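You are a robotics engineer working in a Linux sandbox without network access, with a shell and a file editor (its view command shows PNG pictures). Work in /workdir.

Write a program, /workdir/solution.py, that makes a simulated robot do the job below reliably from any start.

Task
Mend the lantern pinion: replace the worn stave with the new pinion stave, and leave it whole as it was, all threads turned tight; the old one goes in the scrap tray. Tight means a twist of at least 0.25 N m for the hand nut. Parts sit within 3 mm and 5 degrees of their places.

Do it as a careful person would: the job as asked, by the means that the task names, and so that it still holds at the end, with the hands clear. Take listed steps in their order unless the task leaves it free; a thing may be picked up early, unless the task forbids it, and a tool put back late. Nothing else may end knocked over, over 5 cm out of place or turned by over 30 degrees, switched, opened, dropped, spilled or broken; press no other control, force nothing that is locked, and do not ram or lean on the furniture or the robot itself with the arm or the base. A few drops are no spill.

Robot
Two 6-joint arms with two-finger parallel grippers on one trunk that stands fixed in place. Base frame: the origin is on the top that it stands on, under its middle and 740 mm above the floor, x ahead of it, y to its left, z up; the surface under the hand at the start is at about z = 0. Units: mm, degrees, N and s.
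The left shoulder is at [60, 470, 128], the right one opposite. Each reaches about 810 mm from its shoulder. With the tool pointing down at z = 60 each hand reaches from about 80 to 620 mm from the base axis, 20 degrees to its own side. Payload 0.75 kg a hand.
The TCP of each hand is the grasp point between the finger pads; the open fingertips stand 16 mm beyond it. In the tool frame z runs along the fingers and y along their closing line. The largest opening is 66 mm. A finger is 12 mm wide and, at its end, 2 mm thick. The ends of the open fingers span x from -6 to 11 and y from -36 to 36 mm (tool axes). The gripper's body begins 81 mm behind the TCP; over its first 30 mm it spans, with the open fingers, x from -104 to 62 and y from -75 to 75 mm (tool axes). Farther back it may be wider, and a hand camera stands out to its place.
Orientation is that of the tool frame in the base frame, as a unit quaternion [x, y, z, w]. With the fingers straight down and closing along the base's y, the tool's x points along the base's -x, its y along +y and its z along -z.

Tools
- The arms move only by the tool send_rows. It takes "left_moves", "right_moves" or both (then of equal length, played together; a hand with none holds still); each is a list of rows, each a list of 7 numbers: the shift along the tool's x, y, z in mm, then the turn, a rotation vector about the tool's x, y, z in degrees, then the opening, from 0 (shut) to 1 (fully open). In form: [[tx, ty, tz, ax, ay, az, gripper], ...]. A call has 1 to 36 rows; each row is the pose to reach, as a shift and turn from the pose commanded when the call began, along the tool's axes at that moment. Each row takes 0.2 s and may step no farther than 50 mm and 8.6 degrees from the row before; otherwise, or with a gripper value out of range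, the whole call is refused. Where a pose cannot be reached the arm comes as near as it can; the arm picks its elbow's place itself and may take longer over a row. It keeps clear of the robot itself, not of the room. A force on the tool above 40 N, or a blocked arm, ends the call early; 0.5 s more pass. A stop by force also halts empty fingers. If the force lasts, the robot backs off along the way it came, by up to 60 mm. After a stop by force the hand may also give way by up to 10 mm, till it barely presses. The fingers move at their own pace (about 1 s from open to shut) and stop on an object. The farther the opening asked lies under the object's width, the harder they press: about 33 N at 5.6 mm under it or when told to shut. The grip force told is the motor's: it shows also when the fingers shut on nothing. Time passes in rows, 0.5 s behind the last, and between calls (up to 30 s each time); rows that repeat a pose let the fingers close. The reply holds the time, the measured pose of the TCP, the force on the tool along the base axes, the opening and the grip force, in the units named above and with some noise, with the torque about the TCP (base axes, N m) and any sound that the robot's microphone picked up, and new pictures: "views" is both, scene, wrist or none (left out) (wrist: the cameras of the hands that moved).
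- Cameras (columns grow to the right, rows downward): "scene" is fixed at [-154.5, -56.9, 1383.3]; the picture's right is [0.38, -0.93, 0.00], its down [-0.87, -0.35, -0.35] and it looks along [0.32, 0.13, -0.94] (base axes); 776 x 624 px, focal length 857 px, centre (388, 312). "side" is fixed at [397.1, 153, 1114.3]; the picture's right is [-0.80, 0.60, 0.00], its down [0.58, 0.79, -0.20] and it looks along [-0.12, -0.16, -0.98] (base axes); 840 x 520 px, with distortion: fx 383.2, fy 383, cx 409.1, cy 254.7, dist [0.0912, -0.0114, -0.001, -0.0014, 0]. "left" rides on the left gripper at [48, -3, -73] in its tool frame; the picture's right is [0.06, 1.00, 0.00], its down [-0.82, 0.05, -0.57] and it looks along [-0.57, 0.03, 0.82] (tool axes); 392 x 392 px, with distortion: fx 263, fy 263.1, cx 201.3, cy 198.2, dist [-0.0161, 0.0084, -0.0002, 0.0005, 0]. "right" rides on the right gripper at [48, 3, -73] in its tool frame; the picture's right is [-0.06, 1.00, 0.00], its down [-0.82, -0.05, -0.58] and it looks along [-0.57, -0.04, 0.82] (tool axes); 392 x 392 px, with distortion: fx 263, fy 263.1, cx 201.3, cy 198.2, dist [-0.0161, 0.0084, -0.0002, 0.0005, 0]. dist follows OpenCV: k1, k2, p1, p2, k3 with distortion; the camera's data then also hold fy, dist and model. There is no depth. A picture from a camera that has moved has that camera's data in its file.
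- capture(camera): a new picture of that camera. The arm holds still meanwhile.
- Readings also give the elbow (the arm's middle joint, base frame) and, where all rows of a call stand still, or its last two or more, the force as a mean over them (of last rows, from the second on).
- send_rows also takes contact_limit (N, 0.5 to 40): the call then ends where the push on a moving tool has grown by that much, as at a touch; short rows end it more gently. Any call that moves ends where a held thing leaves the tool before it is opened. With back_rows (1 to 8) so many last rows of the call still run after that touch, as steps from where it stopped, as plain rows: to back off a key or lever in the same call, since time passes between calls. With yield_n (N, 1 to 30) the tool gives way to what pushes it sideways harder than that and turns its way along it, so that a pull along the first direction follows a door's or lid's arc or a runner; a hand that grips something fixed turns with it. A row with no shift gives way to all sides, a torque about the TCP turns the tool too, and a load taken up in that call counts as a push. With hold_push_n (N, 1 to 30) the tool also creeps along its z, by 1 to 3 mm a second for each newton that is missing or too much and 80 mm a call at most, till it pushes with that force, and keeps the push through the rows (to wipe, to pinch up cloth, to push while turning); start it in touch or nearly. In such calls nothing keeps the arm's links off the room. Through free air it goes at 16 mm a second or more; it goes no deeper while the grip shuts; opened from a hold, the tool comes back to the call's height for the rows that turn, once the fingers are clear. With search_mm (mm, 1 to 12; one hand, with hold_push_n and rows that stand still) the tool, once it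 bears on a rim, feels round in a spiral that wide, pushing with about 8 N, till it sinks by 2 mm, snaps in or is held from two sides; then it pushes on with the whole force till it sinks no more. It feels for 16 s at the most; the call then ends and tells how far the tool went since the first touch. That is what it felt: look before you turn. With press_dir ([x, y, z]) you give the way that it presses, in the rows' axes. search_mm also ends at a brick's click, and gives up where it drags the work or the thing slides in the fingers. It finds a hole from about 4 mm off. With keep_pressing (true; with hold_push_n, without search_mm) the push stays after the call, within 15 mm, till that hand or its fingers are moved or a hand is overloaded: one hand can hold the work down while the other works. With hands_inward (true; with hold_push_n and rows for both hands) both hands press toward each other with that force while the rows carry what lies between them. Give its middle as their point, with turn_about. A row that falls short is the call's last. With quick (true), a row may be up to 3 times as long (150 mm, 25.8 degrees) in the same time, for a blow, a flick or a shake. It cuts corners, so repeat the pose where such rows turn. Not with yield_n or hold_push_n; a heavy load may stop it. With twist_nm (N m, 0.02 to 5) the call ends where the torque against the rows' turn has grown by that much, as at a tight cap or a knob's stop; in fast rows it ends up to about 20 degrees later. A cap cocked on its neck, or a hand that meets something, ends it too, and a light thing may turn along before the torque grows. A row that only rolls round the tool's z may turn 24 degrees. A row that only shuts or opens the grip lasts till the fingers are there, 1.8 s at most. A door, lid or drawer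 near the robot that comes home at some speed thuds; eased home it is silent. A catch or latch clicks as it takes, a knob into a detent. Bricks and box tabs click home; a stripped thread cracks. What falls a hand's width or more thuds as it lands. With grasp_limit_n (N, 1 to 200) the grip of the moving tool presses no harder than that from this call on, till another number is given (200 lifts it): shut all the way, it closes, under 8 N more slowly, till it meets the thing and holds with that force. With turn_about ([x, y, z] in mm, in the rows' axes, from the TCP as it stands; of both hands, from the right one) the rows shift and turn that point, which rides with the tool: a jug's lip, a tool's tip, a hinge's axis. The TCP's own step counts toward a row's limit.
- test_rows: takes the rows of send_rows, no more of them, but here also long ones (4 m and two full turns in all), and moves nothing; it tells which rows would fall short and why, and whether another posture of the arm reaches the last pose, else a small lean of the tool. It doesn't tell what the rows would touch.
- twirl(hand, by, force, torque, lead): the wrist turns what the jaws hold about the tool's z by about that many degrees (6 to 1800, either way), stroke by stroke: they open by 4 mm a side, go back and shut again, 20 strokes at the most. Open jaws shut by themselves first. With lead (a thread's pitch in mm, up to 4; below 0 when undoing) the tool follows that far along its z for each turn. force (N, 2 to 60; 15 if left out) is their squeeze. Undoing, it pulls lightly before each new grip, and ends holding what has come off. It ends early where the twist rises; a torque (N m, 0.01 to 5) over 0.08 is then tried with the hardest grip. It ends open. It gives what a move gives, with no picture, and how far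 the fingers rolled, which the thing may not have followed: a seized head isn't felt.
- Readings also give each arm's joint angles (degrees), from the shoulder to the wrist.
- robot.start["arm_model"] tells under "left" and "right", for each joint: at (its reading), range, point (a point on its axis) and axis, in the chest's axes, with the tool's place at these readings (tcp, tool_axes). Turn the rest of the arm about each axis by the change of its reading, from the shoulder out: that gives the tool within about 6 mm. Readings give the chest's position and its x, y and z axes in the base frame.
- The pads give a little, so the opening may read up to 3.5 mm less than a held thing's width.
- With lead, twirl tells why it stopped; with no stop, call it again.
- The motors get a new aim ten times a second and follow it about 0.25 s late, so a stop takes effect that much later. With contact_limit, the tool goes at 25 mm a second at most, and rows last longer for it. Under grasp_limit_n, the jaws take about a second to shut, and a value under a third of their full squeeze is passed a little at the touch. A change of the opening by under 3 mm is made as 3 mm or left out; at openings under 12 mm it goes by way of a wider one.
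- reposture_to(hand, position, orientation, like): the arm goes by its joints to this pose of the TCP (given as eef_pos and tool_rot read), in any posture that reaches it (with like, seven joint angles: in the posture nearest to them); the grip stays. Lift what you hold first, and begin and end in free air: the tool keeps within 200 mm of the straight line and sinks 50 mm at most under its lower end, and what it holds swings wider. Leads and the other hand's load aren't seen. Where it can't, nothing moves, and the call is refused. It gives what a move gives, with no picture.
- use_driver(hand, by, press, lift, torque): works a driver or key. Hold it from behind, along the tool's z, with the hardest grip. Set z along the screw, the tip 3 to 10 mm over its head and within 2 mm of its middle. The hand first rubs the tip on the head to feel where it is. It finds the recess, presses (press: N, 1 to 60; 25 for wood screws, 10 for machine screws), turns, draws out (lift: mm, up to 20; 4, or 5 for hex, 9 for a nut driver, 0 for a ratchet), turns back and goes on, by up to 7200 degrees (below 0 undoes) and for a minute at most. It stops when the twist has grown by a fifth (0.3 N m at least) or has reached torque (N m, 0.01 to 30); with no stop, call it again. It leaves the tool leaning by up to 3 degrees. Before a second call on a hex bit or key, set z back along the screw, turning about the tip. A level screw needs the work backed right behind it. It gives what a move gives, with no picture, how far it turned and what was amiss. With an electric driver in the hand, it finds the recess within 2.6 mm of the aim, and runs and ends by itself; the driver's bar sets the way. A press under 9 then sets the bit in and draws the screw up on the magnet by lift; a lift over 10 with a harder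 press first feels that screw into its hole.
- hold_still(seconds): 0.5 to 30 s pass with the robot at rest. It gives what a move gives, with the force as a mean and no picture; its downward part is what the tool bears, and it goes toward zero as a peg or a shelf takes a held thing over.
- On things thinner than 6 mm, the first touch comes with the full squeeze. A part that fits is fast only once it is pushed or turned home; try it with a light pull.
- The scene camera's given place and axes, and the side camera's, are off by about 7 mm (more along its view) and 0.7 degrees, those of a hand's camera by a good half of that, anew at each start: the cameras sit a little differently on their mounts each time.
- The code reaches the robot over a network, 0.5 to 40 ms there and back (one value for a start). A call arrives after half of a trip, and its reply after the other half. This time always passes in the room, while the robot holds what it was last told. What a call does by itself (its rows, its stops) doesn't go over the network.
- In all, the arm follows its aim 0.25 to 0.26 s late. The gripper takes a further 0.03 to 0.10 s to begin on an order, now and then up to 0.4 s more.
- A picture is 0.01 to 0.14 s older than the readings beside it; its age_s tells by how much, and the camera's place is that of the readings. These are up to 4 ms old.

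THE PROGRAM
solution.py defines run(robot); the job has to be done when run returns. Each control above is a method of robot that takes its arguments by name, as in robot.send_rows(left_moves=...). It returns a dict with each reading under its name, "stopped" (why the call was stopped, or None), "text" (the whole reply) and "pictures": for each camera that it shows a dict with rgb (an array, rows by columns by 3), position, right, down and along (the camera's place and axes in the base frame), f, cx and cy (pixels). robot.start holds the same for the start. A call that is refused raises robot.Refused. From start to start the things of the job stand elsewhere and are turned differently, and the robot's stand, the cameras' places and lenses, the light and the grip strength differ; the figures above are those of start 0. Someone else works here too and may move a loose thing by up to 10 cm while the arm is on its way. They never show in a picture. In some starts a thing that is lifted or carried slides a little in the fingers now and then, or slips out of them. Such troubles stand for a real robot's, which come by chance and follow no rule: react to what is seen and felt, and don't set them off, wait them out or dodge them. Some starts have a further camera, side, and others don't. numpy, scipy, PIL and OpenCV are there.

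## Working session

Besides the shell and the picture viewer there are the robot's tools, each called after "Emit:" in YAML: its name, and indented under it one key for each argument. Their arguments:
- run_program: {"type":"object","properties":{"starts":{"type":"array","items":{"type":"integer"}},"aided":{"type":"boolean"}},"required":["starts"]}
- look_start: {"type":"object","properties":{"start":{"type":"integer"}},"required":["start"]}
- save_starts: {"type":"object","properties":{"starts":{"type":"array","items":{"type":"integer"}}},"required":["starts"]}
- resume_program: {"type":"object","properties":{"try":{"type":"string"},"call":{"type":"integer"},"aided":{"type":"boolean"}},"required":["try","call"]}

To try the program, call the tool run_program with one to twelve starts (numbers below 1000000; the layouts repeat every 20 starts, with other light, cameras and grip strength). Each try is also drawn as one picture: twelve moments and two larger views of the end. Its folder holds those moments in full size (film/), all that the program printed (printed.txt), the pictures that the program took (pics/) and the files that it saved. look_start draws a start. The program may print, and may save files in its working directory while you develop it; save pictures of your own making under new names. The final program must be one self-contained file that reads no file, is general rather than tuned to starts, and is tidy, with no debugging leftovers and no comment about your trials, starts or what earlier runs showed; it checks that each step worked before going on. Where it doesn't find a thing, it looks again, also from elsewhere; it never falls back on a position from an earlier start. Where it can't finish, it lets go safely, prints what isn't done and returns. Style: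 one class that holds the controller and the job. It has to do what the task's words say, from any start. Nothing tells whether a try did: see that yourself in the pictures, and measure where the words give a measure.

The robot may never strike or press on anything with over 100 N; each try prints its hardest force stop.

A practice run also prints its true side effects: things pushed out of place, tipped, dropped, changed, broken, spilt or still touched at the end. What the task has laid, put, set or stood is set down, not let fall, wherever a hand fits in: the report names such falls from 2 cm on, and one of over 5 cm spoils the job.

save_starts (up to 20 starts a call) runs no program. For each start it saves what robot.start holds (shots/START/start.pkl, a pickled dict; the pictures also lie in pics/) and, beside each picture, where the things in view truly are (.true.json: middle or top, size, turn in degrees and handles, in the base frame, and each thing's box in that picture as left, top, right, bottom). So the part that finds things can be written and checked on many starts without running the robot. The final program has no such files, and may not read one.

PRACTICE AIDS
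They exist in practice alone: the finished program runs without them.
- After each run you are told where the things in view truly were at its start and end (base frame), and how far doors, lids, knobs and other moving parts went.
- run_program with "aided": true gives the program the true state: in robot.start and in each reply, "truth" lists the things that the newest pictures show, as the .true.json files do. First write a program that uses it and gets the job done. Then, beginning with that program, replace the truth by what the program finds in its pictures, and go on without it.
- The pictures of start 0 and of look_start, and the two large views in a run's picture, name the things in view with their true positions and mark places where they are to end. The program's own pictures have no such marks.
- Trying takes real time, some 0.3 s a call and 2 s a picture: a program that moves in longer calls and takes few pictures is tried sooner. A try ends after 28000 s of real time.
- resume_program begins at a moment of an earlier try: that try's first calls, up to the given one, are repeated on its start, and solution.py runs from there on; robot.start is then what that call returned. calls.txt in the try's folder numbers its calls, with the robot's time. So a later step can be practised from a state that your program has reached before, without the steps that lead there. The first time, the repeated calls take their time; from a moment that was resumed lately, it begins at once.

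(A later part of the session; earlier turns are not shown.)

View /workdir/view/m.png

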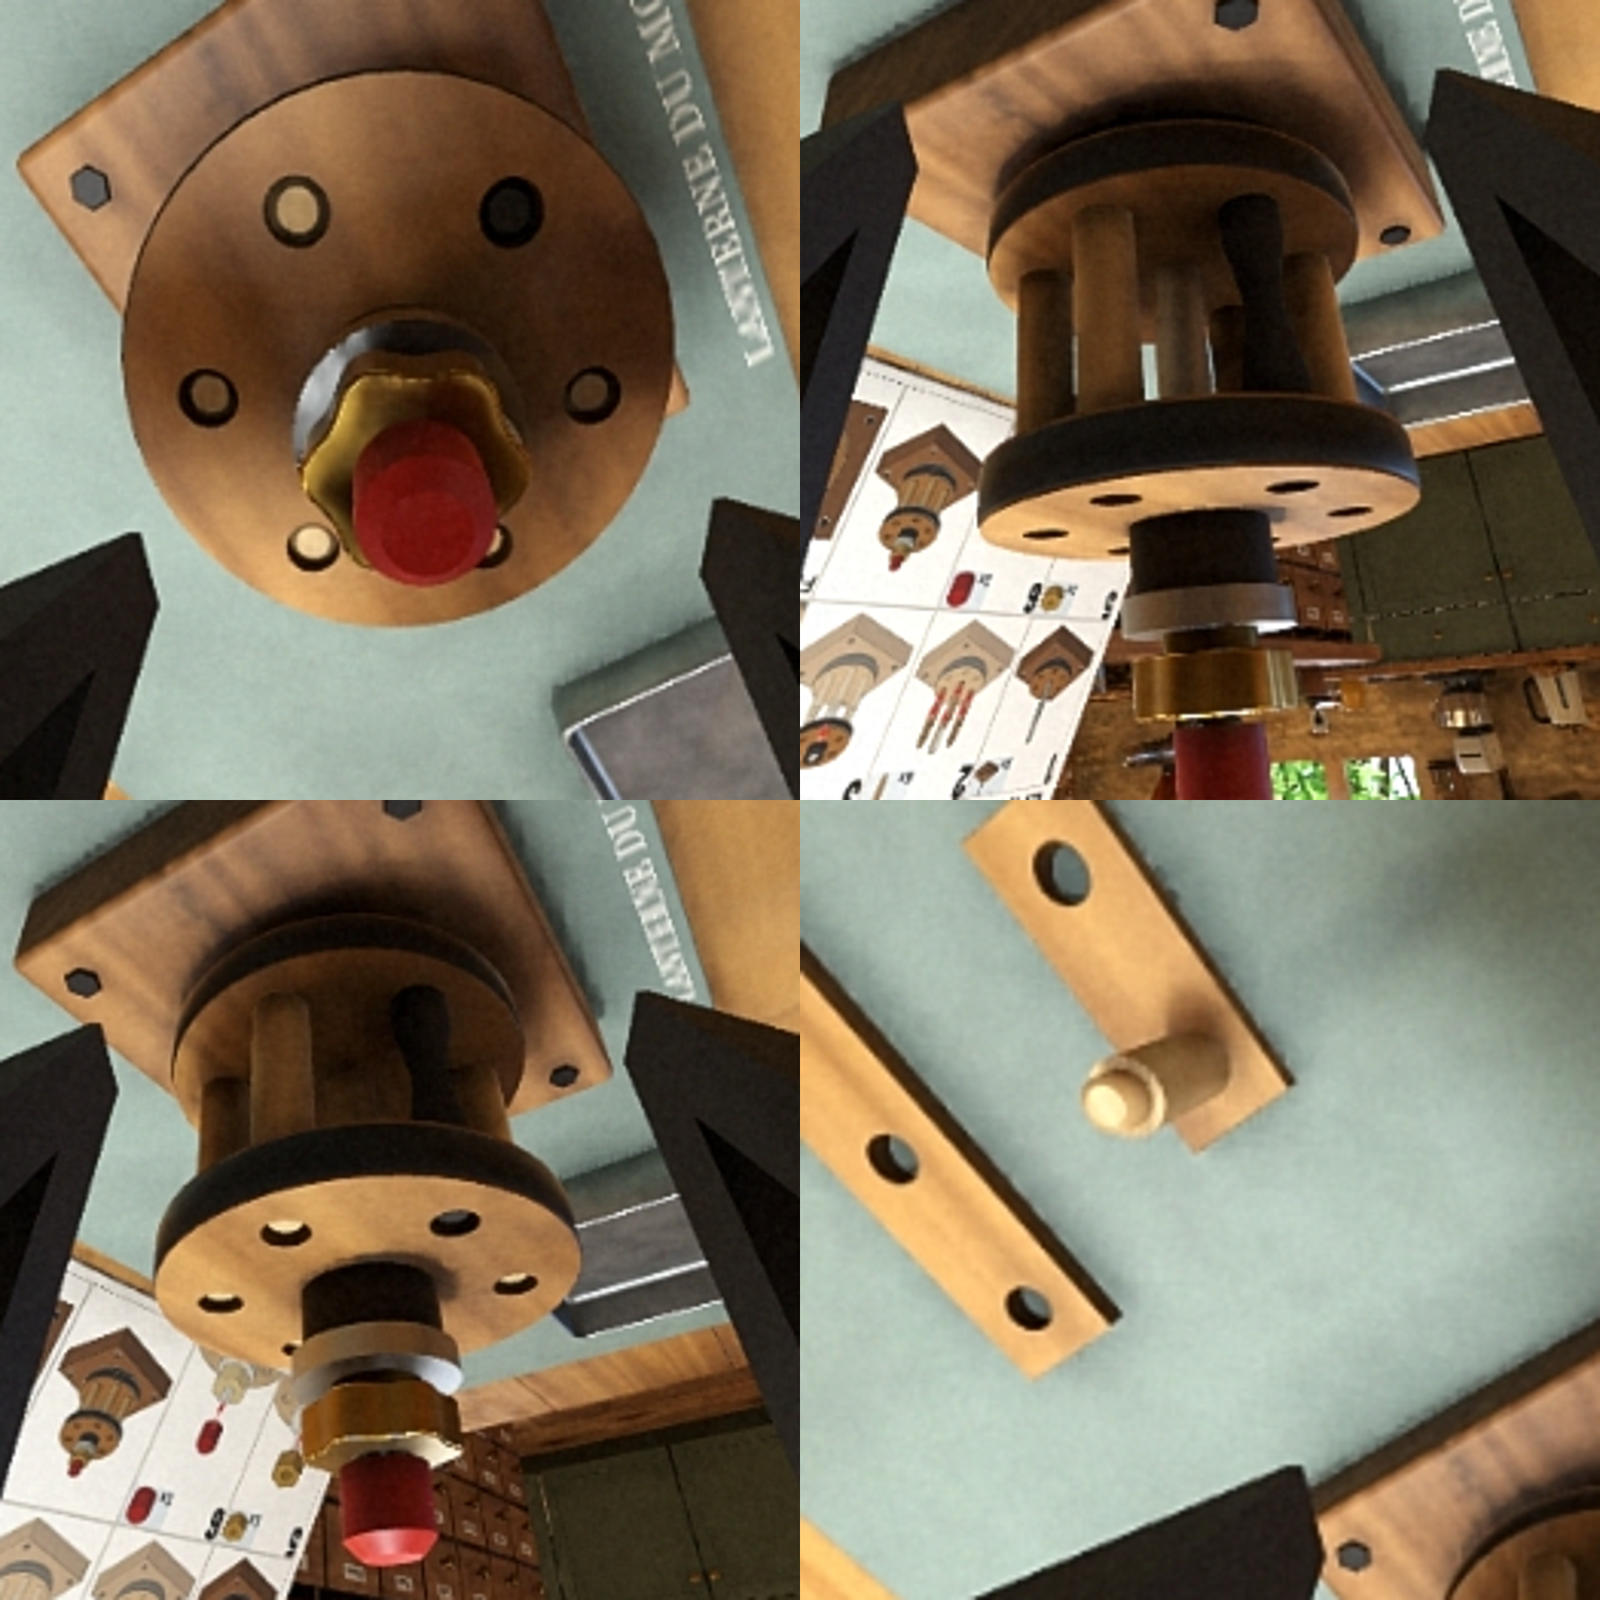

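```bash
cd /workdir; mkdir -p src; cat > src/a_geo.py <<'EOF'
import cv2
import numpy as np
from scipy.spatial.transform import Rotation

cv2.setNumThreads(1)

UP = np.array([0.0, 0.0, 1.0])
NONE = np.zeros(3)


# ---------------------------------------------------------------- poses (4 x 4, mm)

def unit(v):
    v = np.asarray(v, float)
    return v / (np.linalg.norm(v, axis=-1, keepdims=True) + 1e-12)


def skew(v):
    return np.array([[0, -v[2], v[1]], [v[2], 0, -v[0]], [-v[1], v[0], 0.0]])


def turn(rotvec):
    return cv2.Rodrigues(np.asarray(rotvec, float))[0]


def rotvec(R):
    return Rotation.from_matrix(R).as_rotvec()


def pose(p=NONE, R=None):
    T = np.eye(4)
    T[:3, 3] = p
    if R is not None:
        T[:3, :3] = R
    return T


def upright(x, y, z, yaw=0.0):
    return pose([x, y, z], turn(UP * yaw))


def inv(T):
    return pose(-T[:3, :3].T @ T[:3, 3], T[:3, :3].T)


def apply(T, points):
    return np.asarray(points, float) @ T[:3, :3].T + T[:3, 3]


def step(d):
    """The pose for a shift and a rotation vector."""
    return pose(d[:3], turn(d[3:]))


def gap(A, B):
    """Shift and rotation vector that lead from A to B, in A's axes."""
    D = inv(A) @ B
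    return np.r_[D[:3, 3], rotvec(D[:3, :3])]


def adjoint(T):
    R = T[:3, :3]
    return np.block([[R, skew(T[:3, 3]) @ R], [np.zeros((3, 3)), R]])


def yaw_of(T):
    return np.arctan2(T[1, 0], T[0, 0])


def tilt_of(T):
    """Degrees between a pose's z and the vertical."""
    return np.degrees(np.arccos(min(1.0, abs(T[2, 2]))))


def wrap(angle, period=2 * np.pi):
    return (angle + period / 2) % period - period / 2


def spread(mm, degrees):
    """Standard deviations of a pose as a 6 x 6 factor; each argument is one number or three."""
    return np.diag(np.r_[np.ones(3) * mm, np.radians(np.ones(3) * degrees)])
EOF
cat > src/b_vis.py <<'EOF'
# ---------------------------------------------------------------- shapes

# How the colour changes across an edge, from outside to inside.
DARK = np.array([-0.6, -0.4, 0.0])
LIGHT = -DARK
WARM = np.array([1.0, -0.6, -0.4])
RED = np.array([1.0, -1.0, 0.0])
ANY = NONE


class Shape:
    """Edges and solids of a rigid thing in its own frame.

    An edge point has a place, a tangent (the inside lies to its left), a radius of rounding, a
    colour key, a face that must be turned to the camera and one that must be turned away.
    """

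    def __init__(self):
        self.edges = np.zeros((0, 17))
        self.solids = []

    def add(self, points, tangents, key, radius=0.0, front=NONE, back=NONE, tag=0):
        rows = np.zeros((len(points), 17))
        rows[:, 0:3], rows[:, 3:6], rows[:, 6] = points, unit(tangents), radius
        rows[:, 7:10], rows[:, 10:13], rows[:, 13:16], rows[:, 16] = key, front, back, tag
        self.edges = np.vstack([self.edges, rows])

    def line(self, a, b, n, key, **more):
        a, b = np.asarray(a, float), np.asarray(b, float)
        self.add(a + np.outer((np.arange(n) + 0.5) / n, b - a), b - a, key, **more)

    def ring(self, centre, r, n, key, side=0, face=UP, **more):
        """A level circle; side 1 keeps the half whose wall is seen and -1 the other half."""
        a = (np.arange(n) + 0.5) * 2 * np.pi / n
        out = np.c_[np.cos(a), np.sin(a), np.zeros(n)]
        self.add(np.asarray(centre) + r * out, np.cross(face, out), key, front=face, back=-side * out, **more)

    def foot(self, centre, r, n, key, face=UP, **more):
        """The far end of a round wall, where the wall is seen."""
        a = (np.arange(n) + 0.5) * 2 * np.pi / n
        out = np.c_[np.cos(a), np.sin(a), np.zeros(n)]
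        self.add(np.asarray(centre) + r * out, np.cross(face, out), key, front=out, back=-face, **more)

    def sides(self, x, y, z0, z1, r, n, key, **more):
        """The outline of an upright cylinder."""
        self.line([x, y, z0], [x, y, z1], n, key, radius=r, **more)
        self.line([x, y, z1], [x, y, z0], n, key, radius=r, **more)

    def block(self, x, y, hx, hy, z0, z1, pitch, key, radius=0.0, crease=None, feet=True, tag=0):
        """The outline of a box with rounded edges, and the creases of its top."""
        corners = np.array([[1, -1], [1, 1], [-1, 1], [-1, -1], [1, -1]]) * [hx - radius, hy - radius] + [x, y]
        for a, b in zip(corners, corners[1:]):
            along = unit(np.r_[b - a, 0])
            out = np.cross(along, UP)
            a, b = np.r_[a, 0] + 2 * along, np.r_[b, 0] - 2 * along
            n = max(2, round(np.linalg.norm(b - a) / pitch))
            top, low = UP * (z1 - radius), UP * (z0 + radius)
            self.line(a + top, b + top, n, key, radius=radius, front=UP, back=out, tag=tag)
            if feet:
                self.line(a + low, b + low, n, key, radius=radius, front=out, tag=tag + 1)
            if crease is not None:
                self.line(a + top, b + top, n, crease, front=UP, back=-out, tag=tag + 2)

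    def cylinder(self, x, y, z0, z1, r):
        self.solids.append((x, y, z0, z1, r, None))

    def box(self, x, y, z0, z1, hx, hy):
        self.solids.append((x, y, z0, z1, hx, hy))

    def join(self, other, T=np.eye(4)):
        """Takes in another shape that stands upright at T."""
        rows = other.edges.copy()
        rows[:, 0:3] = apply(T, rows[:, 0:3])
        for k in (3, 10, 13):
            rows[:, k:k + 3] = rows[:, k:k + 3] @ T[:3, :3].T
        self.edges = np.vstack([self.edges, rows])
        for x, y, z0, z1, a, b in other.solids:
            x, y, z = apply(T, [x, y, 0])
            self.solids.append((x, y, z0 + z, z1 + z, a, b))
        return self

    def outline(self, eye):
        """The edge points as they lie for a camera at eye, and which of them face it."""
        e = self.edges
        d = e[:, 0:3] - eye
        across = d - np.sum(d * e[:, 3:6], 1, keepdims=True) * e[:, 3:6]
        s = np.minimum(e[:, 6:7] / np.linalg.norm(across, axis=1, keepdims=True), 1)
        points = e[:, 0:3] + e[:, 6:7] * (unit(np.cross(d, e[:, 3:6])) * np.sqrt(1 - s * s) - s * unit(across))
        d = unit(d)
        return points, (np.sum(d * e[:, 10:13], 1) <= 0) & (np.sum(d * e[:, 13:16], 1) >= 0)

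    def hides(self, eye, points, grow=-0.8):
        """Which points lie behind the solids, grown by so much, for a camera at eye."""
        d = points - eye
        d = np.where(np.abs(d) < 1e-9, 1e-9, d)
        hidden = np.zeros(len(points), bool)
        for x, y, z0, z1, a, b in self.solids:
            ends = (np.array([z0 - grow, z1 + grow]) - eye[2]) / d[:, 2:3]
            first, last = np.maximum(ends.min(1), 0), np.minimum(ends.max(1), 1)
            o = eye[:2] - [x, y]
            if b is None:
                A, B = np.sum(d[:, :2] ** 2, 1), d[:, :2] @ o
                root = np.sqrt(np.maximum(B * B - A * (o @ o - (a + grow) ** 2), 0))
                first, last = np.maximum(first, (-B - root) / A), np.minimum(last, (-B + root) / A)
            else:
                for k, half in enumerate((a + grow, b + grow)):
                    ends = (np.array([-half, half]) - o[k]) / d[:, k:k + 1]
                    first, last = np.maximum(first, ends.min(1)), np.minimum(last, ends.max(1))
            hidden |= first < last
        return hidden


# ---------------------------------------------------------------- pictures

class Fit:
    """A shape laid on a picture: its pose in the camera, what the edges tell of it, how many agree."""

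    def __init__(self, T, info, pull, seen, good, tags):
        self.T, self.info, self.pull, self.seen, self.good, self.tags = T, info, pull, seen, good, tags
        self.share = good / max(seen, 1)


class Picture:
    def __init__(self, data):
        self.rgb = np.asarray(data["rgb"])
        self.image = cv2.GaussianBlur(self.rgb.astype(np.float32), (0, 0), 0.7)
        self.height, self.width = self.rgb.shape[:2]
        self.f = np.array([data["f"], data.get("fy", data["f"])], float)
        self.centre = np.array([data["cx"], data["cy"]], float) - 0.5
        self.dist = np.array(data.get("dist", np.zeros(5)), float)
        axes = np.array([data["right"], data["down"], data["along"]], float).T
        self.told = pose(data["position"], Rotation.from_matrix(axes).as_matrix())
        self.blind = np.zeros((self.height, self.width), bool)
        self.slopes = {}

    def project(self, points):
        xy = points[..., :2] / np.maximum(points[..., 2:], 1.0)
        k1, k2, p1, p2, k3 = self.dist
        x, y = xy[..., 0], xy[..., 1]
        r2 = np.minimum(x * x + y * y, 3.0)
        g = 1 + r2 * (k1 + r2 * (k2 + r2 * k3))
        bent = np.stack([x * g + 2 * p1 * x * y + p2 * (r2 + 2 * x * x),
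                         y * g + p1 * (r2 + 2 * y * y) + 2 * p2 * x * y], -1)
        return bent * self.f + self.centre

    def rays(self, pixels):
        K = np.array([[self.f[0], 0, self.centre[0]], [0, self.f[1], self.centre[1]], [0, 0, 1]])
        xy = cv2.undistortPoints(np.asarray(pixels, float).reshape(-1, 1, 2), K, self.dist).reshape(-1, 2)
        return np.c_[xy, np.ones(len(xy))]

    def shows(self, pixels, margin=3):
        u, v = np.round(pixels[..., 0]).astype(int), np.round(pixels[..., 1]).astype(int)
        inside = (u >= margin) & (u < self.width - margin) & (v >= margin) & (v < self.height - margin)
        return inside & ~self.blind[np.clip(v, 0, self.height - 1), np.clip(u, 0, self.width - 1)]

    def sample(self, pixels, image=None):
        pixels = np.asarray(pixels, np.float32)
        flat = pixels.reshape(len(pixels), -1, 2)
        out = cv2.remap(self.image if image is None else image, flat, None, cv2.INTER_LINEAR,
                        borderMode=cv2.BORDER_REPLICATE)
        return out.reshape(pixels.shape[:-1] + out.shape[2:])

    def lay(self, shape, T, others=(), clip=True):
        """The edge points in sight: their numbers, places in the shape, pixels and outward normals.

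        others lists (shape, pose in the camera) of things that may stand in the way.
        """
        eye = inv(T)[:3, 3]
        points, ok = shape.outline(eye)
        ahead = apply(T, points)
        pixels = self.project(ahead)
        ok &= ahead[:, 2] > 15
        if clip:
            ok &= self.shows(pixels)
        index = np.flatnonzero(ok)
        index = index[~shape.hides(eye, points[index])]
        for other, place in others:
            back = inv(place)
            index = index[~other.hides(back[:3, 3], apply(back, ahead[index]), grow=1.0)]
        along = unit(self.project(ahead[index] + 0.1 * shape.edges[index, 3:6] @ T[:3, :3].T) - pixels[index])
        return index, points[index], pixels[index], np.c_[-along[:, 1], along[:, 0]]

    def crossings(self, pixels, normals, keys, reach):
        """Up to three edges along each normal: how far out they lie and how strong they are."""
        offsets = np.arange(-reach - 1.5, reach + 1.51, 0.5)
        along = np.c_[normals[:, 1], -normals[:, 0]]
        grid = pixels[:, None] + offsets[None, :, None] * normals[:, None]
        colour = sum(self.sample(grid + s * along[:, None]) for s in (-1, 0, 1)) / 3
        change = (colour[:, :-4] - colour[:, 4:]) / 2
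        keyed = np.einsum("nkc,nc->nk", change, keys)
        slope = np.where(keys.any(1)[:, None], keyed, np.linalg.norm(change, axis=2) / 1.7)
        left, mid, right = slope[:, :-2], slope[:, 1:-1], slope[:, 2:]
        level = 0.03 * colour[:, 3:-3].max(2) + 1.0
        strength = np.where((mid > left) & (mid >= right), mid / level, 0)
        place = offsets[3:-3] + 0.25 * (left - right) / np.minimum(left - 2 * mid + right, -1e-6)
        best = np.argsort(-strength, 1)[:, :3]
        return np.take_along_axis(place, best, 1), np.take_along_axis(strength, best, 1)

    def fit(self, shape, T, doubt, others=(), reaches=(5, 3, 2)):
        """Moves the shape from T, within the doubt (a 6 x k factor in its axes), onto the edges."""
        start, moved = T, np.zeros(doubt.shape[1])
        for reach in reaches:
            index, points, pixels, normals = self.lay(shape, T, others)
            if len(index) < 6:
                return Fit(start, np.zeros((6, 6)), np.zeros(6), len(index), 0, {})
            places, strengths = self.crossings(pixels, normals, shape.edges[index, 7:10], reach)
            trust = np.where(strengths > 0.6, strengths / (strengths + 1.5), 0)
            for width in (0.8 * reach, 0.5 * reach, 0.4 * reach):
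                ahead = apply(T, points)
                miss = places - np.sum((self.project(ahead) - pixels) * normals, 1)[:, None]
                weight = trust / (1 + (miss / width) ** 2) ** 2
                pick = weight.argmax(1)[:, None]
                miss, weight = np.take_along_axis(miss, pick, 1)[:, 0], np.take_along_axis(weight, pick, 1)[:, 0]
                n = normals * self.f / ahead[:, 2:]
                push = np.c_[n, -np.sum(n * ahead[:, :2], 1) / ahead[:, 2]] @ T[:3, :3]
                J = np.c_[push, np.cross(points, push)]
                weight = weight / (0.35 * reach) ** 2
                info, pull = J.T @ (J * weight[:, None]), J.T @ (miss * weight)
                change = np.linalg.solve(doubt.T @ info @ doubt + np.eye(len(moved)), doubt.T @ pull - moved)
                moved = moved + change
                T = start @ step(doubt @ moved)
                pull = pull - info @ doubt @ change
        good = (np.abs(miss) < 1.0) & (weight > 0)
        tags = shape.edges[index, 16].astype(int)
        self.last = (index, points, pixels, normals, np.take_along_axis(places, pick, 1)[:, 0], weight, miss)
        return Fit(T, info, pull, len(index), int(good.sum()),
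                   {t: (int(good[tags == t].sum()), int((tags == t).sum())) for t in np.unique(tags)})

    def agreement(self, pixels, normals, keys, blur):
        """For edge points (one row for each trial), how well each lies on an edge of its kind: 0 to 1."""
        if blur not in self.slopes:
            soft = cv2.GaussianBlur(self.image, (0, 0), blur)
            level = (0.03 * soft.max(2, keepdims=True) + 1.0) / (0.6 + 0.5 * blur)
            self.slopes[blur] = np.concatenate([cv2.Sobel(soft, -1, 1, 0, ksize=1) / 2 / level,
                                                cv2.Sobel(soft, -1, 0, 1, ksize=1) / 2 / level], 2)
        u = np.clip(np.round(pixels[..., 0]).astype(int), 0, self.width - 1)
        v = np.clip(np.round(pixels[..., 1]).astype(int), 0, self.height - 1)
        g = self.slopes[blur][v, u]
        nx, ny = normals[..., 0:1].astype(np.float32), normals[..., 1:2].astype(np.float32)
        across, along = -(g[..., :3] * nx + g[..., 3:] * ny), g[..., :3] * ny - g[..., 3:] * nx
        keyed = keys.any(1)
        keys = keys.astype(np.float32)
        a = np.where(keyed, np.sum(across * keys, -1), np.linalg.norm(across, axis=-1) / 1.7)
        b = np.where(keyed, np.abs(np.sum(along * keys, -1)), np.linalg.norm(along, axis=-1) / 1.7)
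        a = np.maximum(a - b, 0)
        return a / (a + 1.5) * self.shows(pixels)

    def search(self, shape, T, doubt, reach, others=(), keep=4, rolls=(0,), scales=(1,)):
        """Like fit, but first tries the shape up to reach pixels away from where T puts it."""
        index, points, pixels, normals = self.lay(shape, T, others, clip=False)
        near = (np.abs(pixels - self.centre) < self.centre + reach).all(1)
        chosen = np.flatnonzero(near)[::max(1, int(near.sum()) // 160)]
        if len(chosen) < 6:
            return self.fit(shape, T, doubt, others)
        points, pixels, normals = points[chosen], pixels[chosen], normals[chosen]
        keys, middle = shape.edges[index[chosen], 7:10], pixels.mean(0)
        span = np.arange(-reach, reach + 1, 3.0)
        shifts = np.stack(np.meshgrid(span, span), -1).reshape(-1, 1, 2)
        trials = []
        for roll in rolls:
            R = turn(UP * np.radians(roll))[:2, :2]
            for scale in scales:
                moved = (pixels - middle) @ R.T * scale + middle + shifts
                score = self.agreement(moved, normals @ R.T, keys, 1.8).sum(1)
                grid = score.reshape(len(span), -1).astype(np.float32)
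                peaks = np.flatnonzero(grid >= cv2.dilate(grid, np.ones((3, 3))))
                trials += [(score[k], moved[k]) for k in peaks[np.argsort(-score[peaks])[:keep]]]
        trials.sort(key=lambda trial: -trial[0])
        fits = [self.fit(shape, self.settle(points, goal, T, doubt), doubt, others) for _, goal in trials[:keep]]
        return max(fits, key=lambda fit: fit.good)

    def settle(self, points, pixels, T, doubt):
        """The pose near T that brings these points to these pixels."""
        moved = np.zeros(doubt.shape[1])
        for _ in range(3):
            here = self.project(apply(T @ step(doubt @ moved), points))
            J = np.stack([(self.project(apply(T @ step(doubt @ (moved + 0.01 * e)), points)) - here).ravel() * 100
                          for e in np.eye(len(moved))], 1)
            weight = 2.0 / len(points)
            moved += np.linalg.solve(weight * J.T @ J + np.eye(len(moved)),
                                     weight * J.T @ (pixels - here).ravel() - moved)
        return T @ step(doubt @ moved)
EOF
cat > dev.py <<'EOF'
import sys,pickle,glob,json,time
for _f in ['a_geo','b_vis']: exec(compile(open(f'/workdir/src/{_f}.py').read(),_f,'exec'))
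np.set_printoptions(precision=2,suppress=True,linewidth=200)
def overlay(pic,items,scale=2.5,crop=None,text=None):
    im=cv2.resize(pic.rgb,None,fx=scale,fy=scale,interpolation=cv2.INTER_CUBIC)[:,:,::-1].copy()
    cols=[(0,255,0),(255,0,255),(255,255,0),(0,255,255),(0,0,255)]
    for k,it in enumerate(items):
        idx,pts,px,nr=pic.lay(it[0],it[1],it[2] if len(it)>2 else ())
        for p in px: cv2.circle(im,tuple(np.round(((p+0.5)*scale-0.5)*16).astype(int)),int(16*1.1),cols[k%5],-1,cv2.LINE_AA,4)
    if crop is not None:
        a=[int(c*scale) for c in crop]; im=im[max(a[1],0):a[3],max(a[0],0):a[2]].copy()
    if text: cv2.putText(im,text,(4,14),0,0.5,(0,255,255),1,cv2.LINE_AA)
    return im
def grid(ims,out,cols=3):
    h=max(i.shape[0] for i in ims); w=max(i.shape[1] for i in ims); rows=(len(ims)+cols-1)//cols
    W=np.zeros((rows*h,cols*w,3),np.uint8)
    for k,i in enumerate(ims): W[(k//cols)*h:(k//cols)*h+i.shape[0],(k%cols)*w:(k%cols)*w+i.shape[1]]=i
    cv2.imwrite(out,W)
EOF
cat > calib_model.py <<'EOF'
from dev import *
P0=dict(px=75,py=85,pz=44,prad=3,bx=61,by=71,bz=45,br=5.2,lz=74,lr=57,lb=61,lbr=57.5,tz=148,tr=57,tb=135.5,tbr=57.5,hr=6.5,pr=41.3,hubr=19,capr=11,capz=214,
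        r1x=10,r1y=-230,r1hx=18,r1hy=45,rz=25,r1h=25,rhr=6.5,r2x=105,r2y=-275,r2hx=16,r2hy=130,r2p=55,r2hr=6.5,bdx=55,bdhx=175,bdhy=470,bdz=12)
def model(p,board=True):
    s=Shape()
    s.block(0,0,p['px'],p['py'],12,p['pz'],6,WARM,radius=p['prad'],tag=1); s.box(0,0,12,p['pz']-1,p['px']-1,p['py']-1)
    for a in (-1,1):
        for b in (-1,1): s.ring([a*p['bx'],b*p['by'],p['bz']],p['br'],12,DARK,tag=4)
    s.ring([0,0,p['lz']],p['lr'],64,LIGHT,side=1,tag=5); s.ring([0,0,p['lz']],p['lr'],64,WARM,side=-1,tag=6)
    s.foot([0,0,p['lb']],p['lbr'],64,DARK,tag=7)
    s.cylinder(0,0,60,74,57)
    s.ring([0,0,p['tz']],p['tr'],80,LIGHT,side=1,tag=8); s.ring([0,0,p['tz']],p['tr'],80,WARM,side=-1,tag=9)
    s.foot([0,0,p['tb']],p['tbr'],64,DARK,tag=10)
    s.cylinder(0,0,134,148,57)
    for k in range(6):
        a=np.radians(30+60*k); x,y=p['pr']*np.cos(a),p['pr']*np.sin(a)
        s.ring([x,y,p['tz']],p['hr'],14,DARK,tag=11); s.cylinder(x,y,74,134,9)
    s.foot([0,0,p['tz']],p['hubr'],32,DARK,tag=12); s.sides(0,0,150,166,p['hubr'],4,DARK,tag=13); s.cylinder(0,0,148,168,19)
    s.cylinder(0,0,168,176,23.5); s.cylinder(0,0,176,194,21); s.cylinder(0,0,196,214,11)
    s.sides(0,0,197,212,p['capr'],5,RED,tag=14); s.ring([0,0,p['capz']],p['capr'],24,RED,side=-1,tag=15); s.foot([0,0,196],p['capr'],24,RED,tag=16)
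    if board:
        s.block(p['r1x'],p['r1y'],p['r1hx'],p['r1hy'],12,p['rz'],6,WARM,crease=LIGHT,feet=False,tag=20)
        s.ring([p['r1x'],p['r1y']-p['r1h'],p['rz']],p['rhr'],12,DARK,tag=23); s.cylinder(p['r1x'],p['r1y']+p['r1h'],25,98,10)
        s.block(p['r2x'],p['r2y'],p['r2hx'],p['r2hy'],12,p['rz'],6,WARM,crease=LIGHT,feet=False,tag=24)
        for k in range(-2,3): s.ring([p['r2x'],p['r2y']+k*p['r2p'],p['rz']],p['r2hr'],12,DARK,tag=27)
        s.block(p['bdx'],0,p['bdhx'],p['bdhy'],0,p['bdz'],15,-WARM,feet=False,tag=28)
    return s
def stand_true(i):
    t=json.load(open(f'shots/{i%20}/pics/000_scene.true.json'))
    c=[x for x in t['things'] if x['name']=='top disc'][0]['centre']; return upright(c[0],c[1],0)
if __name__=='__main__':
    ims=[]; s=model(P0); s0=model(P0,False)
    for i in (1,9,14,11):
        S=pickle.load(open(f'shots/{i}/start.pkl','rb')); pic=Picture(S['pictures']['scene'])
        T=inv(pic.told)@stand_true(i)
        f=pic.search(s0,T,adjoint(inv(T))@spread(7,0.7),24); print(f.good,f.seen,gap(inv(T),inv(f.T)))
        c=pic.project(apply(f.T,[20,-120,60]))
        ims.append(overlay(pic,[(s,f.T)],2.4,(c[0]-200,c[1]-170,c[0]+200,c[1]+170)))
    grid(ims,'view/m.png',2)
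EOF
time python3 calib_model.py
```

```text
328 405 [ 6.7  -5.7   2.68 -0.   -0.01  0.01]
271 418 [ 5.24 -5.34 -7.48 -0.01 -0.    0.  ]
303 409 [  2.17 -15.58  13.9   -0.02   0.     0.  ]
268 420 [-1.31 -7.19 22.45  0.   -0.01  0.01]
real	0m1.678s
user	0m1.531s
sys	0m0.172s
```

View /workdir/view/m.png

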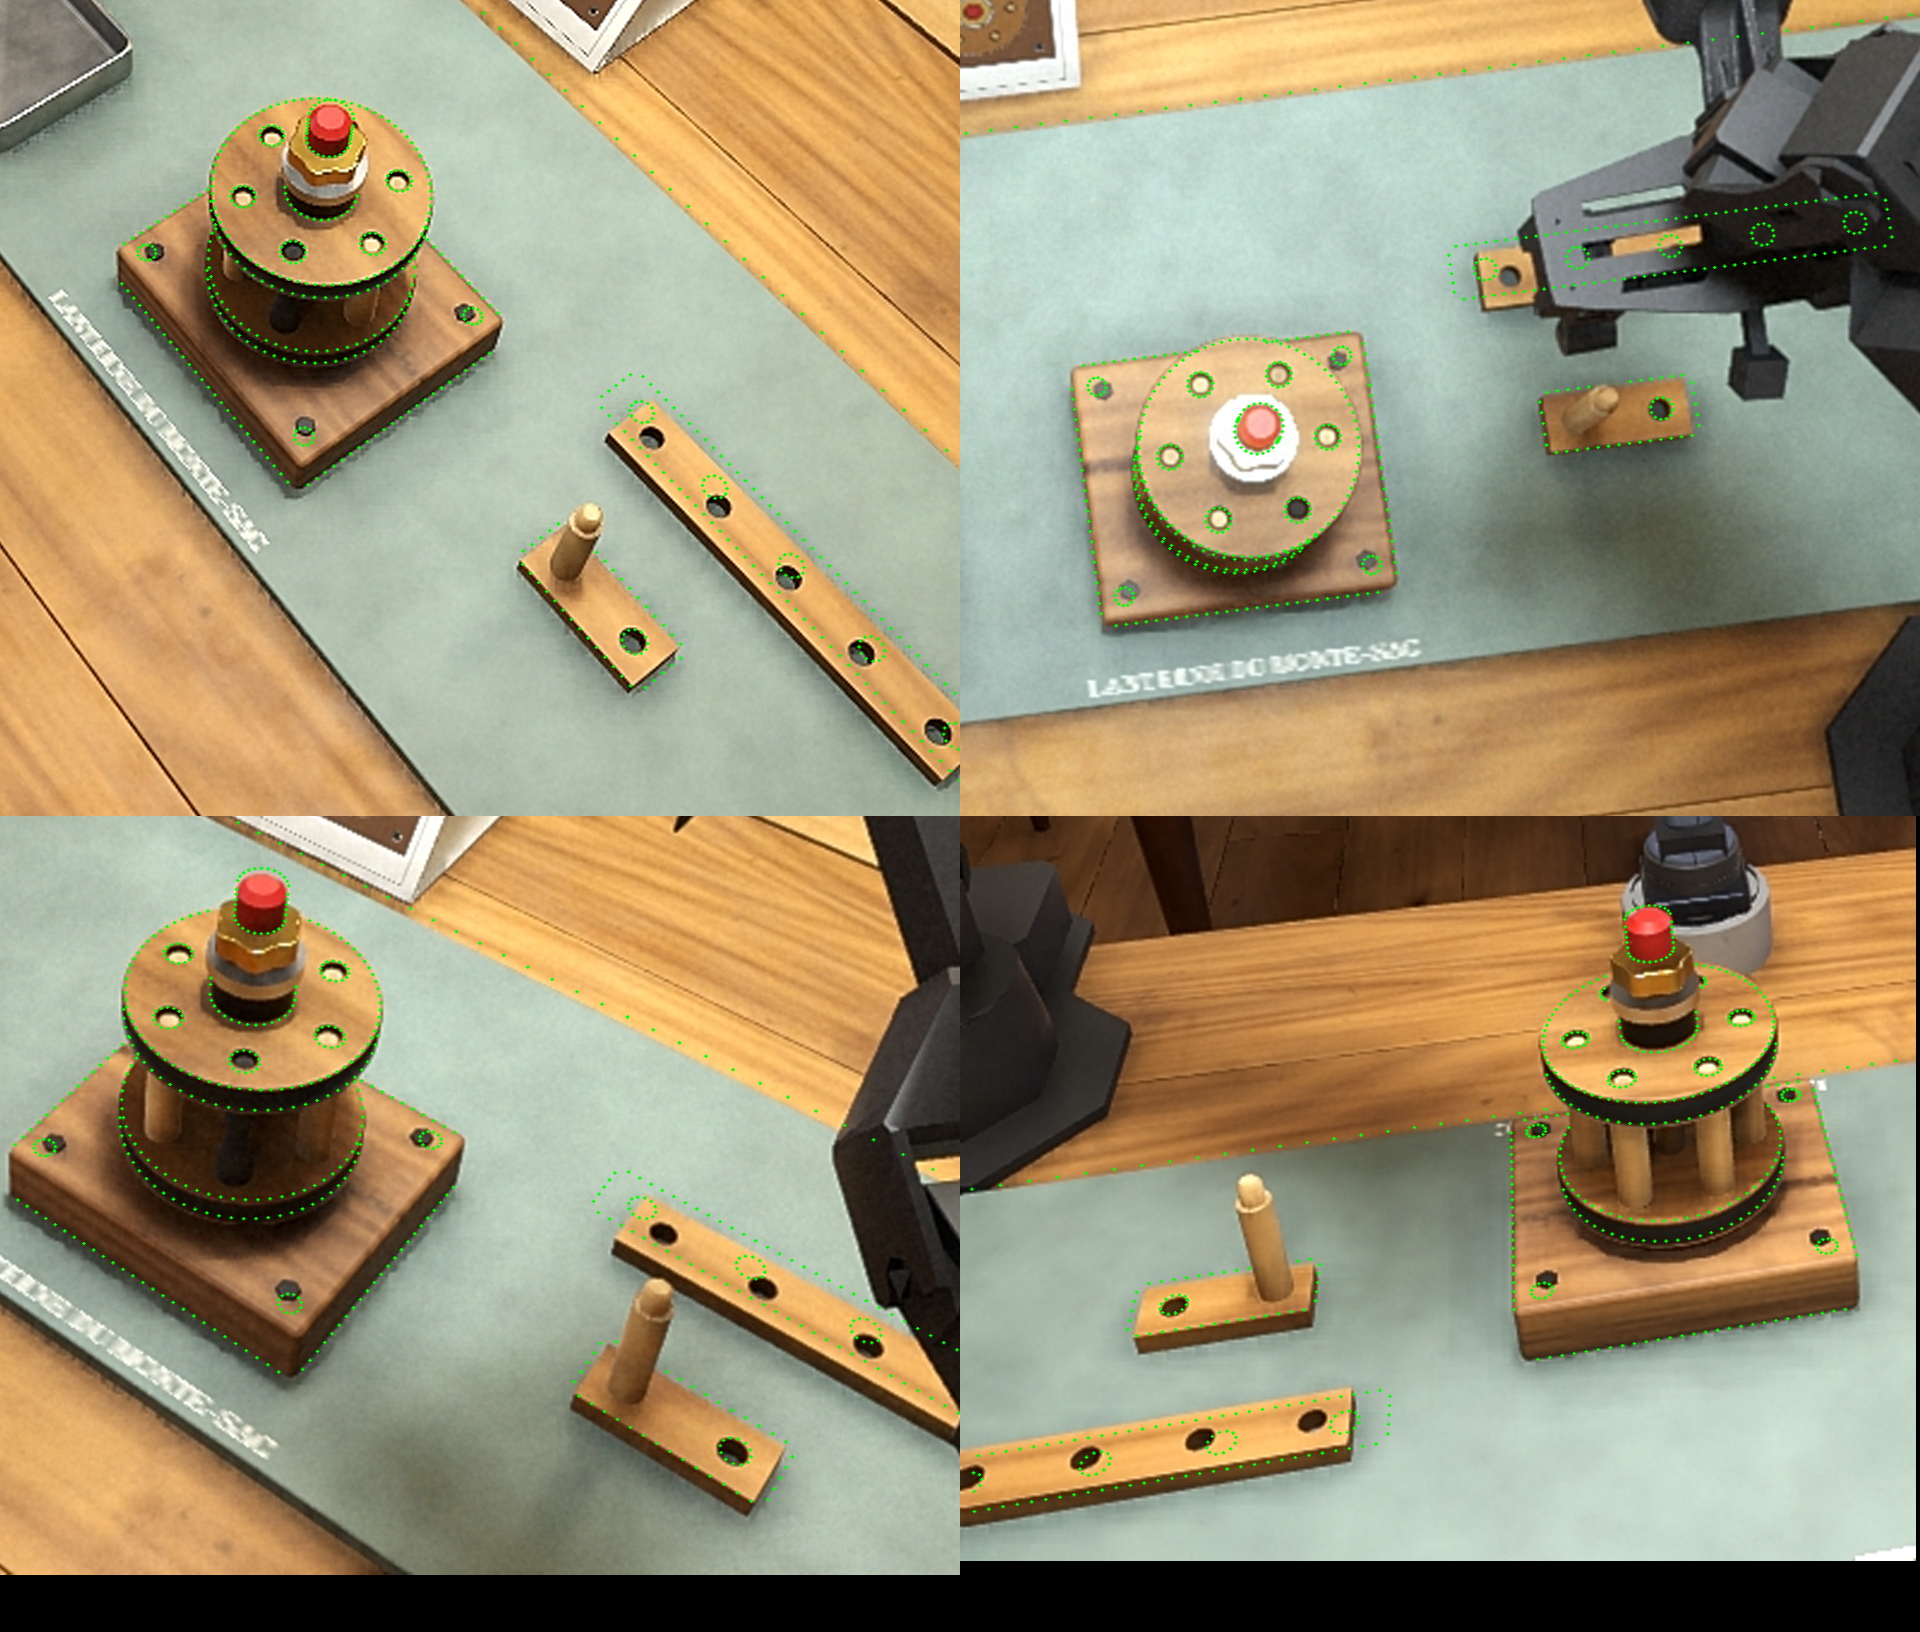

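```bash
cd /workdir; cat > bundle.py <<'EOF'
from calib_model import *
P=dict(P0); P.update(r2x=100,r2y=-280,r2p=50,r2hy=120,r1hy=43,bx=59,by=69,bz=47,pz=46)
views=[]
s0=model(P,False); s=model(P)
for i in range(20):
    S=pickle.load(open(f'shots/{i}/start.pkl','rb')); pic=Picture(S['pictures']['scene'])
    T=inv(pic.told)@stand_true(i); D=adjoint(inv(T))@spread(7,0.7)
    f=pic.search(s0,T,D,24)
    if f.share>0.55: views.append([pic,f.T,D,('scene',i)])
for i in (0,1,19,22):
    S,L=pickle.load(open(f'runs/004_start{i}/log.pkl','rb'))
    for h in ('right','left'):
        pics=[(k,Picture(r['pictures'][h]),r) for k,(hh,p,q,r) in enumerate(L) if hh==h][:26]
        mx=np.percentile([p.rgb.max(2) for _,p,_ in pics],85,axis=0)
        blind=cv2.dilate((mx<62).astype(np.uint8),np.ones((9,9)))>0
        for k,pic,r in pics:
            pic.blind=blind
            T=inv(pic.told)@stand_true(i); D=adjoint(inv(T))@spread(10,4)
            f=pic.search(s0,T,D,45,rolls=(-4,0,4),scales=(0.94,1,1.06))
            pic.slopes={}
            if f.share>0.5: views.append([pic,f.T,D,(h,i,k)])
            else: print('lost',h,i,k,f.good,f.seen)
print(len(views))
names=list(P); prior=np.array([dict(px=.03,py=.03,tz=.03,bdz=.03).get(n,3) for n in names]); x0=np.array([P[n] for n in names],float)
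for it in range(7):
    s=model(P); sp=[model({**P,n:P[n]+1e-3}) for n in names]
    H=np.diag(1/prior**2); g=-(np.array([P[n] for n in names])-x0)/prior**2; res={}
    for v in views:
        pic=v[0]; f=pic.fit(s,v[1],v[2],reaches=(5,3) if it<3 else (3,2)); 
        idx,pts,px,nr,pl,w,miss=pic.last; T=v[1]=f.T
        eye=inv(T)[:3,3]; base=pic.project(apply(T,s.outline(eye)[0][idx]))
        r=np.sum((px+pl[:,None]*nr-base)*nr,1)
        Jp=np.stack([np.sum((pic.project(apply(T,q.outline(eye)[0][idx]))-base)*nr,1)*1e3 for q in sp],1)
        p3=s.outline(eye)[0][idx]
        Jx=np.stack([np.sum((pic.project(apply(T@step(e*1e-5),p3))-base)*nr,1)*1e5 for e in np.eye(6)],1)@v[2]
        A=Jx.T@(Jx*w[:,None])+np.eye(6); B=Jx.T@(Jp*w[:,None]); Ai=np.linalg.inv(A)
        H+=Jp.T@(Jp*w[:,None])-B.T@Ai@B; g+=Jp.T@(w*r)-B.T@Ai@(Jx.T@(w*r))
        if v[3][0]!='scene':
            for t,rr,ww in zip(s.edges[idx,16].astype(int),r,w): res.setdefault(t,[]).append(rr if ww>0 else 9)
    d=np.linalg.solve(H,g)
    for n,dd in zip(names,d): P[n]=P[n]+dd
print({n:round(float(P[n]),2) for n in names})
for t in sorted(res):
    r=np.array(res[t]); ok=np.abs(r)<1.2; print(t,len(r),'in %.2f mean %.2f sd %.2f'%(ok.mean(),r[ok].mean(),r[ok].std()))
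pickle.dump((P,[(v[1],v[3]) for v in views]),open('bundle.pkl','wb'))
EOF
time python3 bundle.py
```

```text
lost right 1 14 125 300
227
{'px': 75.01, 'py': 84.91, 'pz': 46.24, 'prad': 3.24, 'bx': 58.1, 'by': 68.12, 'bz': 48.01, 'br': 5.61, 'lz': 71.03, 'lr': 57.82, 'lb': 62.39, 'lbr': 58.59, 'tz': 148.34, 'tr': 58.23, 'tb': 136.4, 'tbr': 58.29, 'hr': 6.24, 'pr': 41.14, 'hubr': 18.81, 'capr': 10.96, 'capz': 210.38, 'r1x': 10.03, 'r1y': -230.12, 'r1hx': 16.86, 'r1hy': 42.06, 'rz': 23.42, 'r1h': 24.98, 'rhr': 6.33, 'r2x': 99.95, 'r2y': -280.38, 'r2hx': 17.13, 'r2hy': 117.18, 'r2p': 50.15, 'r2hr': 6.1, 'bdx': 54.32, 'bdhx': 173.98, 'bdhy': 467.95, 'bdz': 11.89}
1 6712 in 0.97 mean 0.01 sd 0.20
2 5373 in 0.93 mean -0.03 sd 0.30
4 6083 in 0.97 mean 0.01 sd 0.26
5 4437 in 0.96 mean -0.05 sd 0.33
6 1675 in 0.31 mean 0.08 sd 0.60
7 4397 in 0.73 mean 0.08 sd 0.48
8 5201 in 0.97 mean -0.13 sd 0.35
9 7874 in 0.89 mean 0.06 sd 0.26
10 4167 in 0.82 mean 0.02 sd 0.58
11 12115 in 0.90 mean 0.03 sd 0.31
12 2637 in 0.91 mean 0.03 sd 0.31
13 357 in 0.62 mean 0.01 sd 0.50
14 1868 in 0.93 mean -0.13 sd 0.39
15 559 in 0.99 mean -0.05 sd 0.25
16 2077 in 0.86 mean 0.33 sd 0.50
20 861 in 0.98 mean 0.02 sd 0.18
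22 1386 in 0.96 mean -0.06 sd 0.26
23 534 in 0.99 mean -0.06 sd 0.26
24 2553 in 0.98 mean 0.02 sd 0.16
26 2626 in 0.98 mean -0.01 sd 0.15
27 3548 in 0.97 mean -0.04 sd 0.25
28 11141 in 1.00 mean -0.01 sd 0.16
real	2m25.344s
user	2m20.454s
sys	0m7.939s
```

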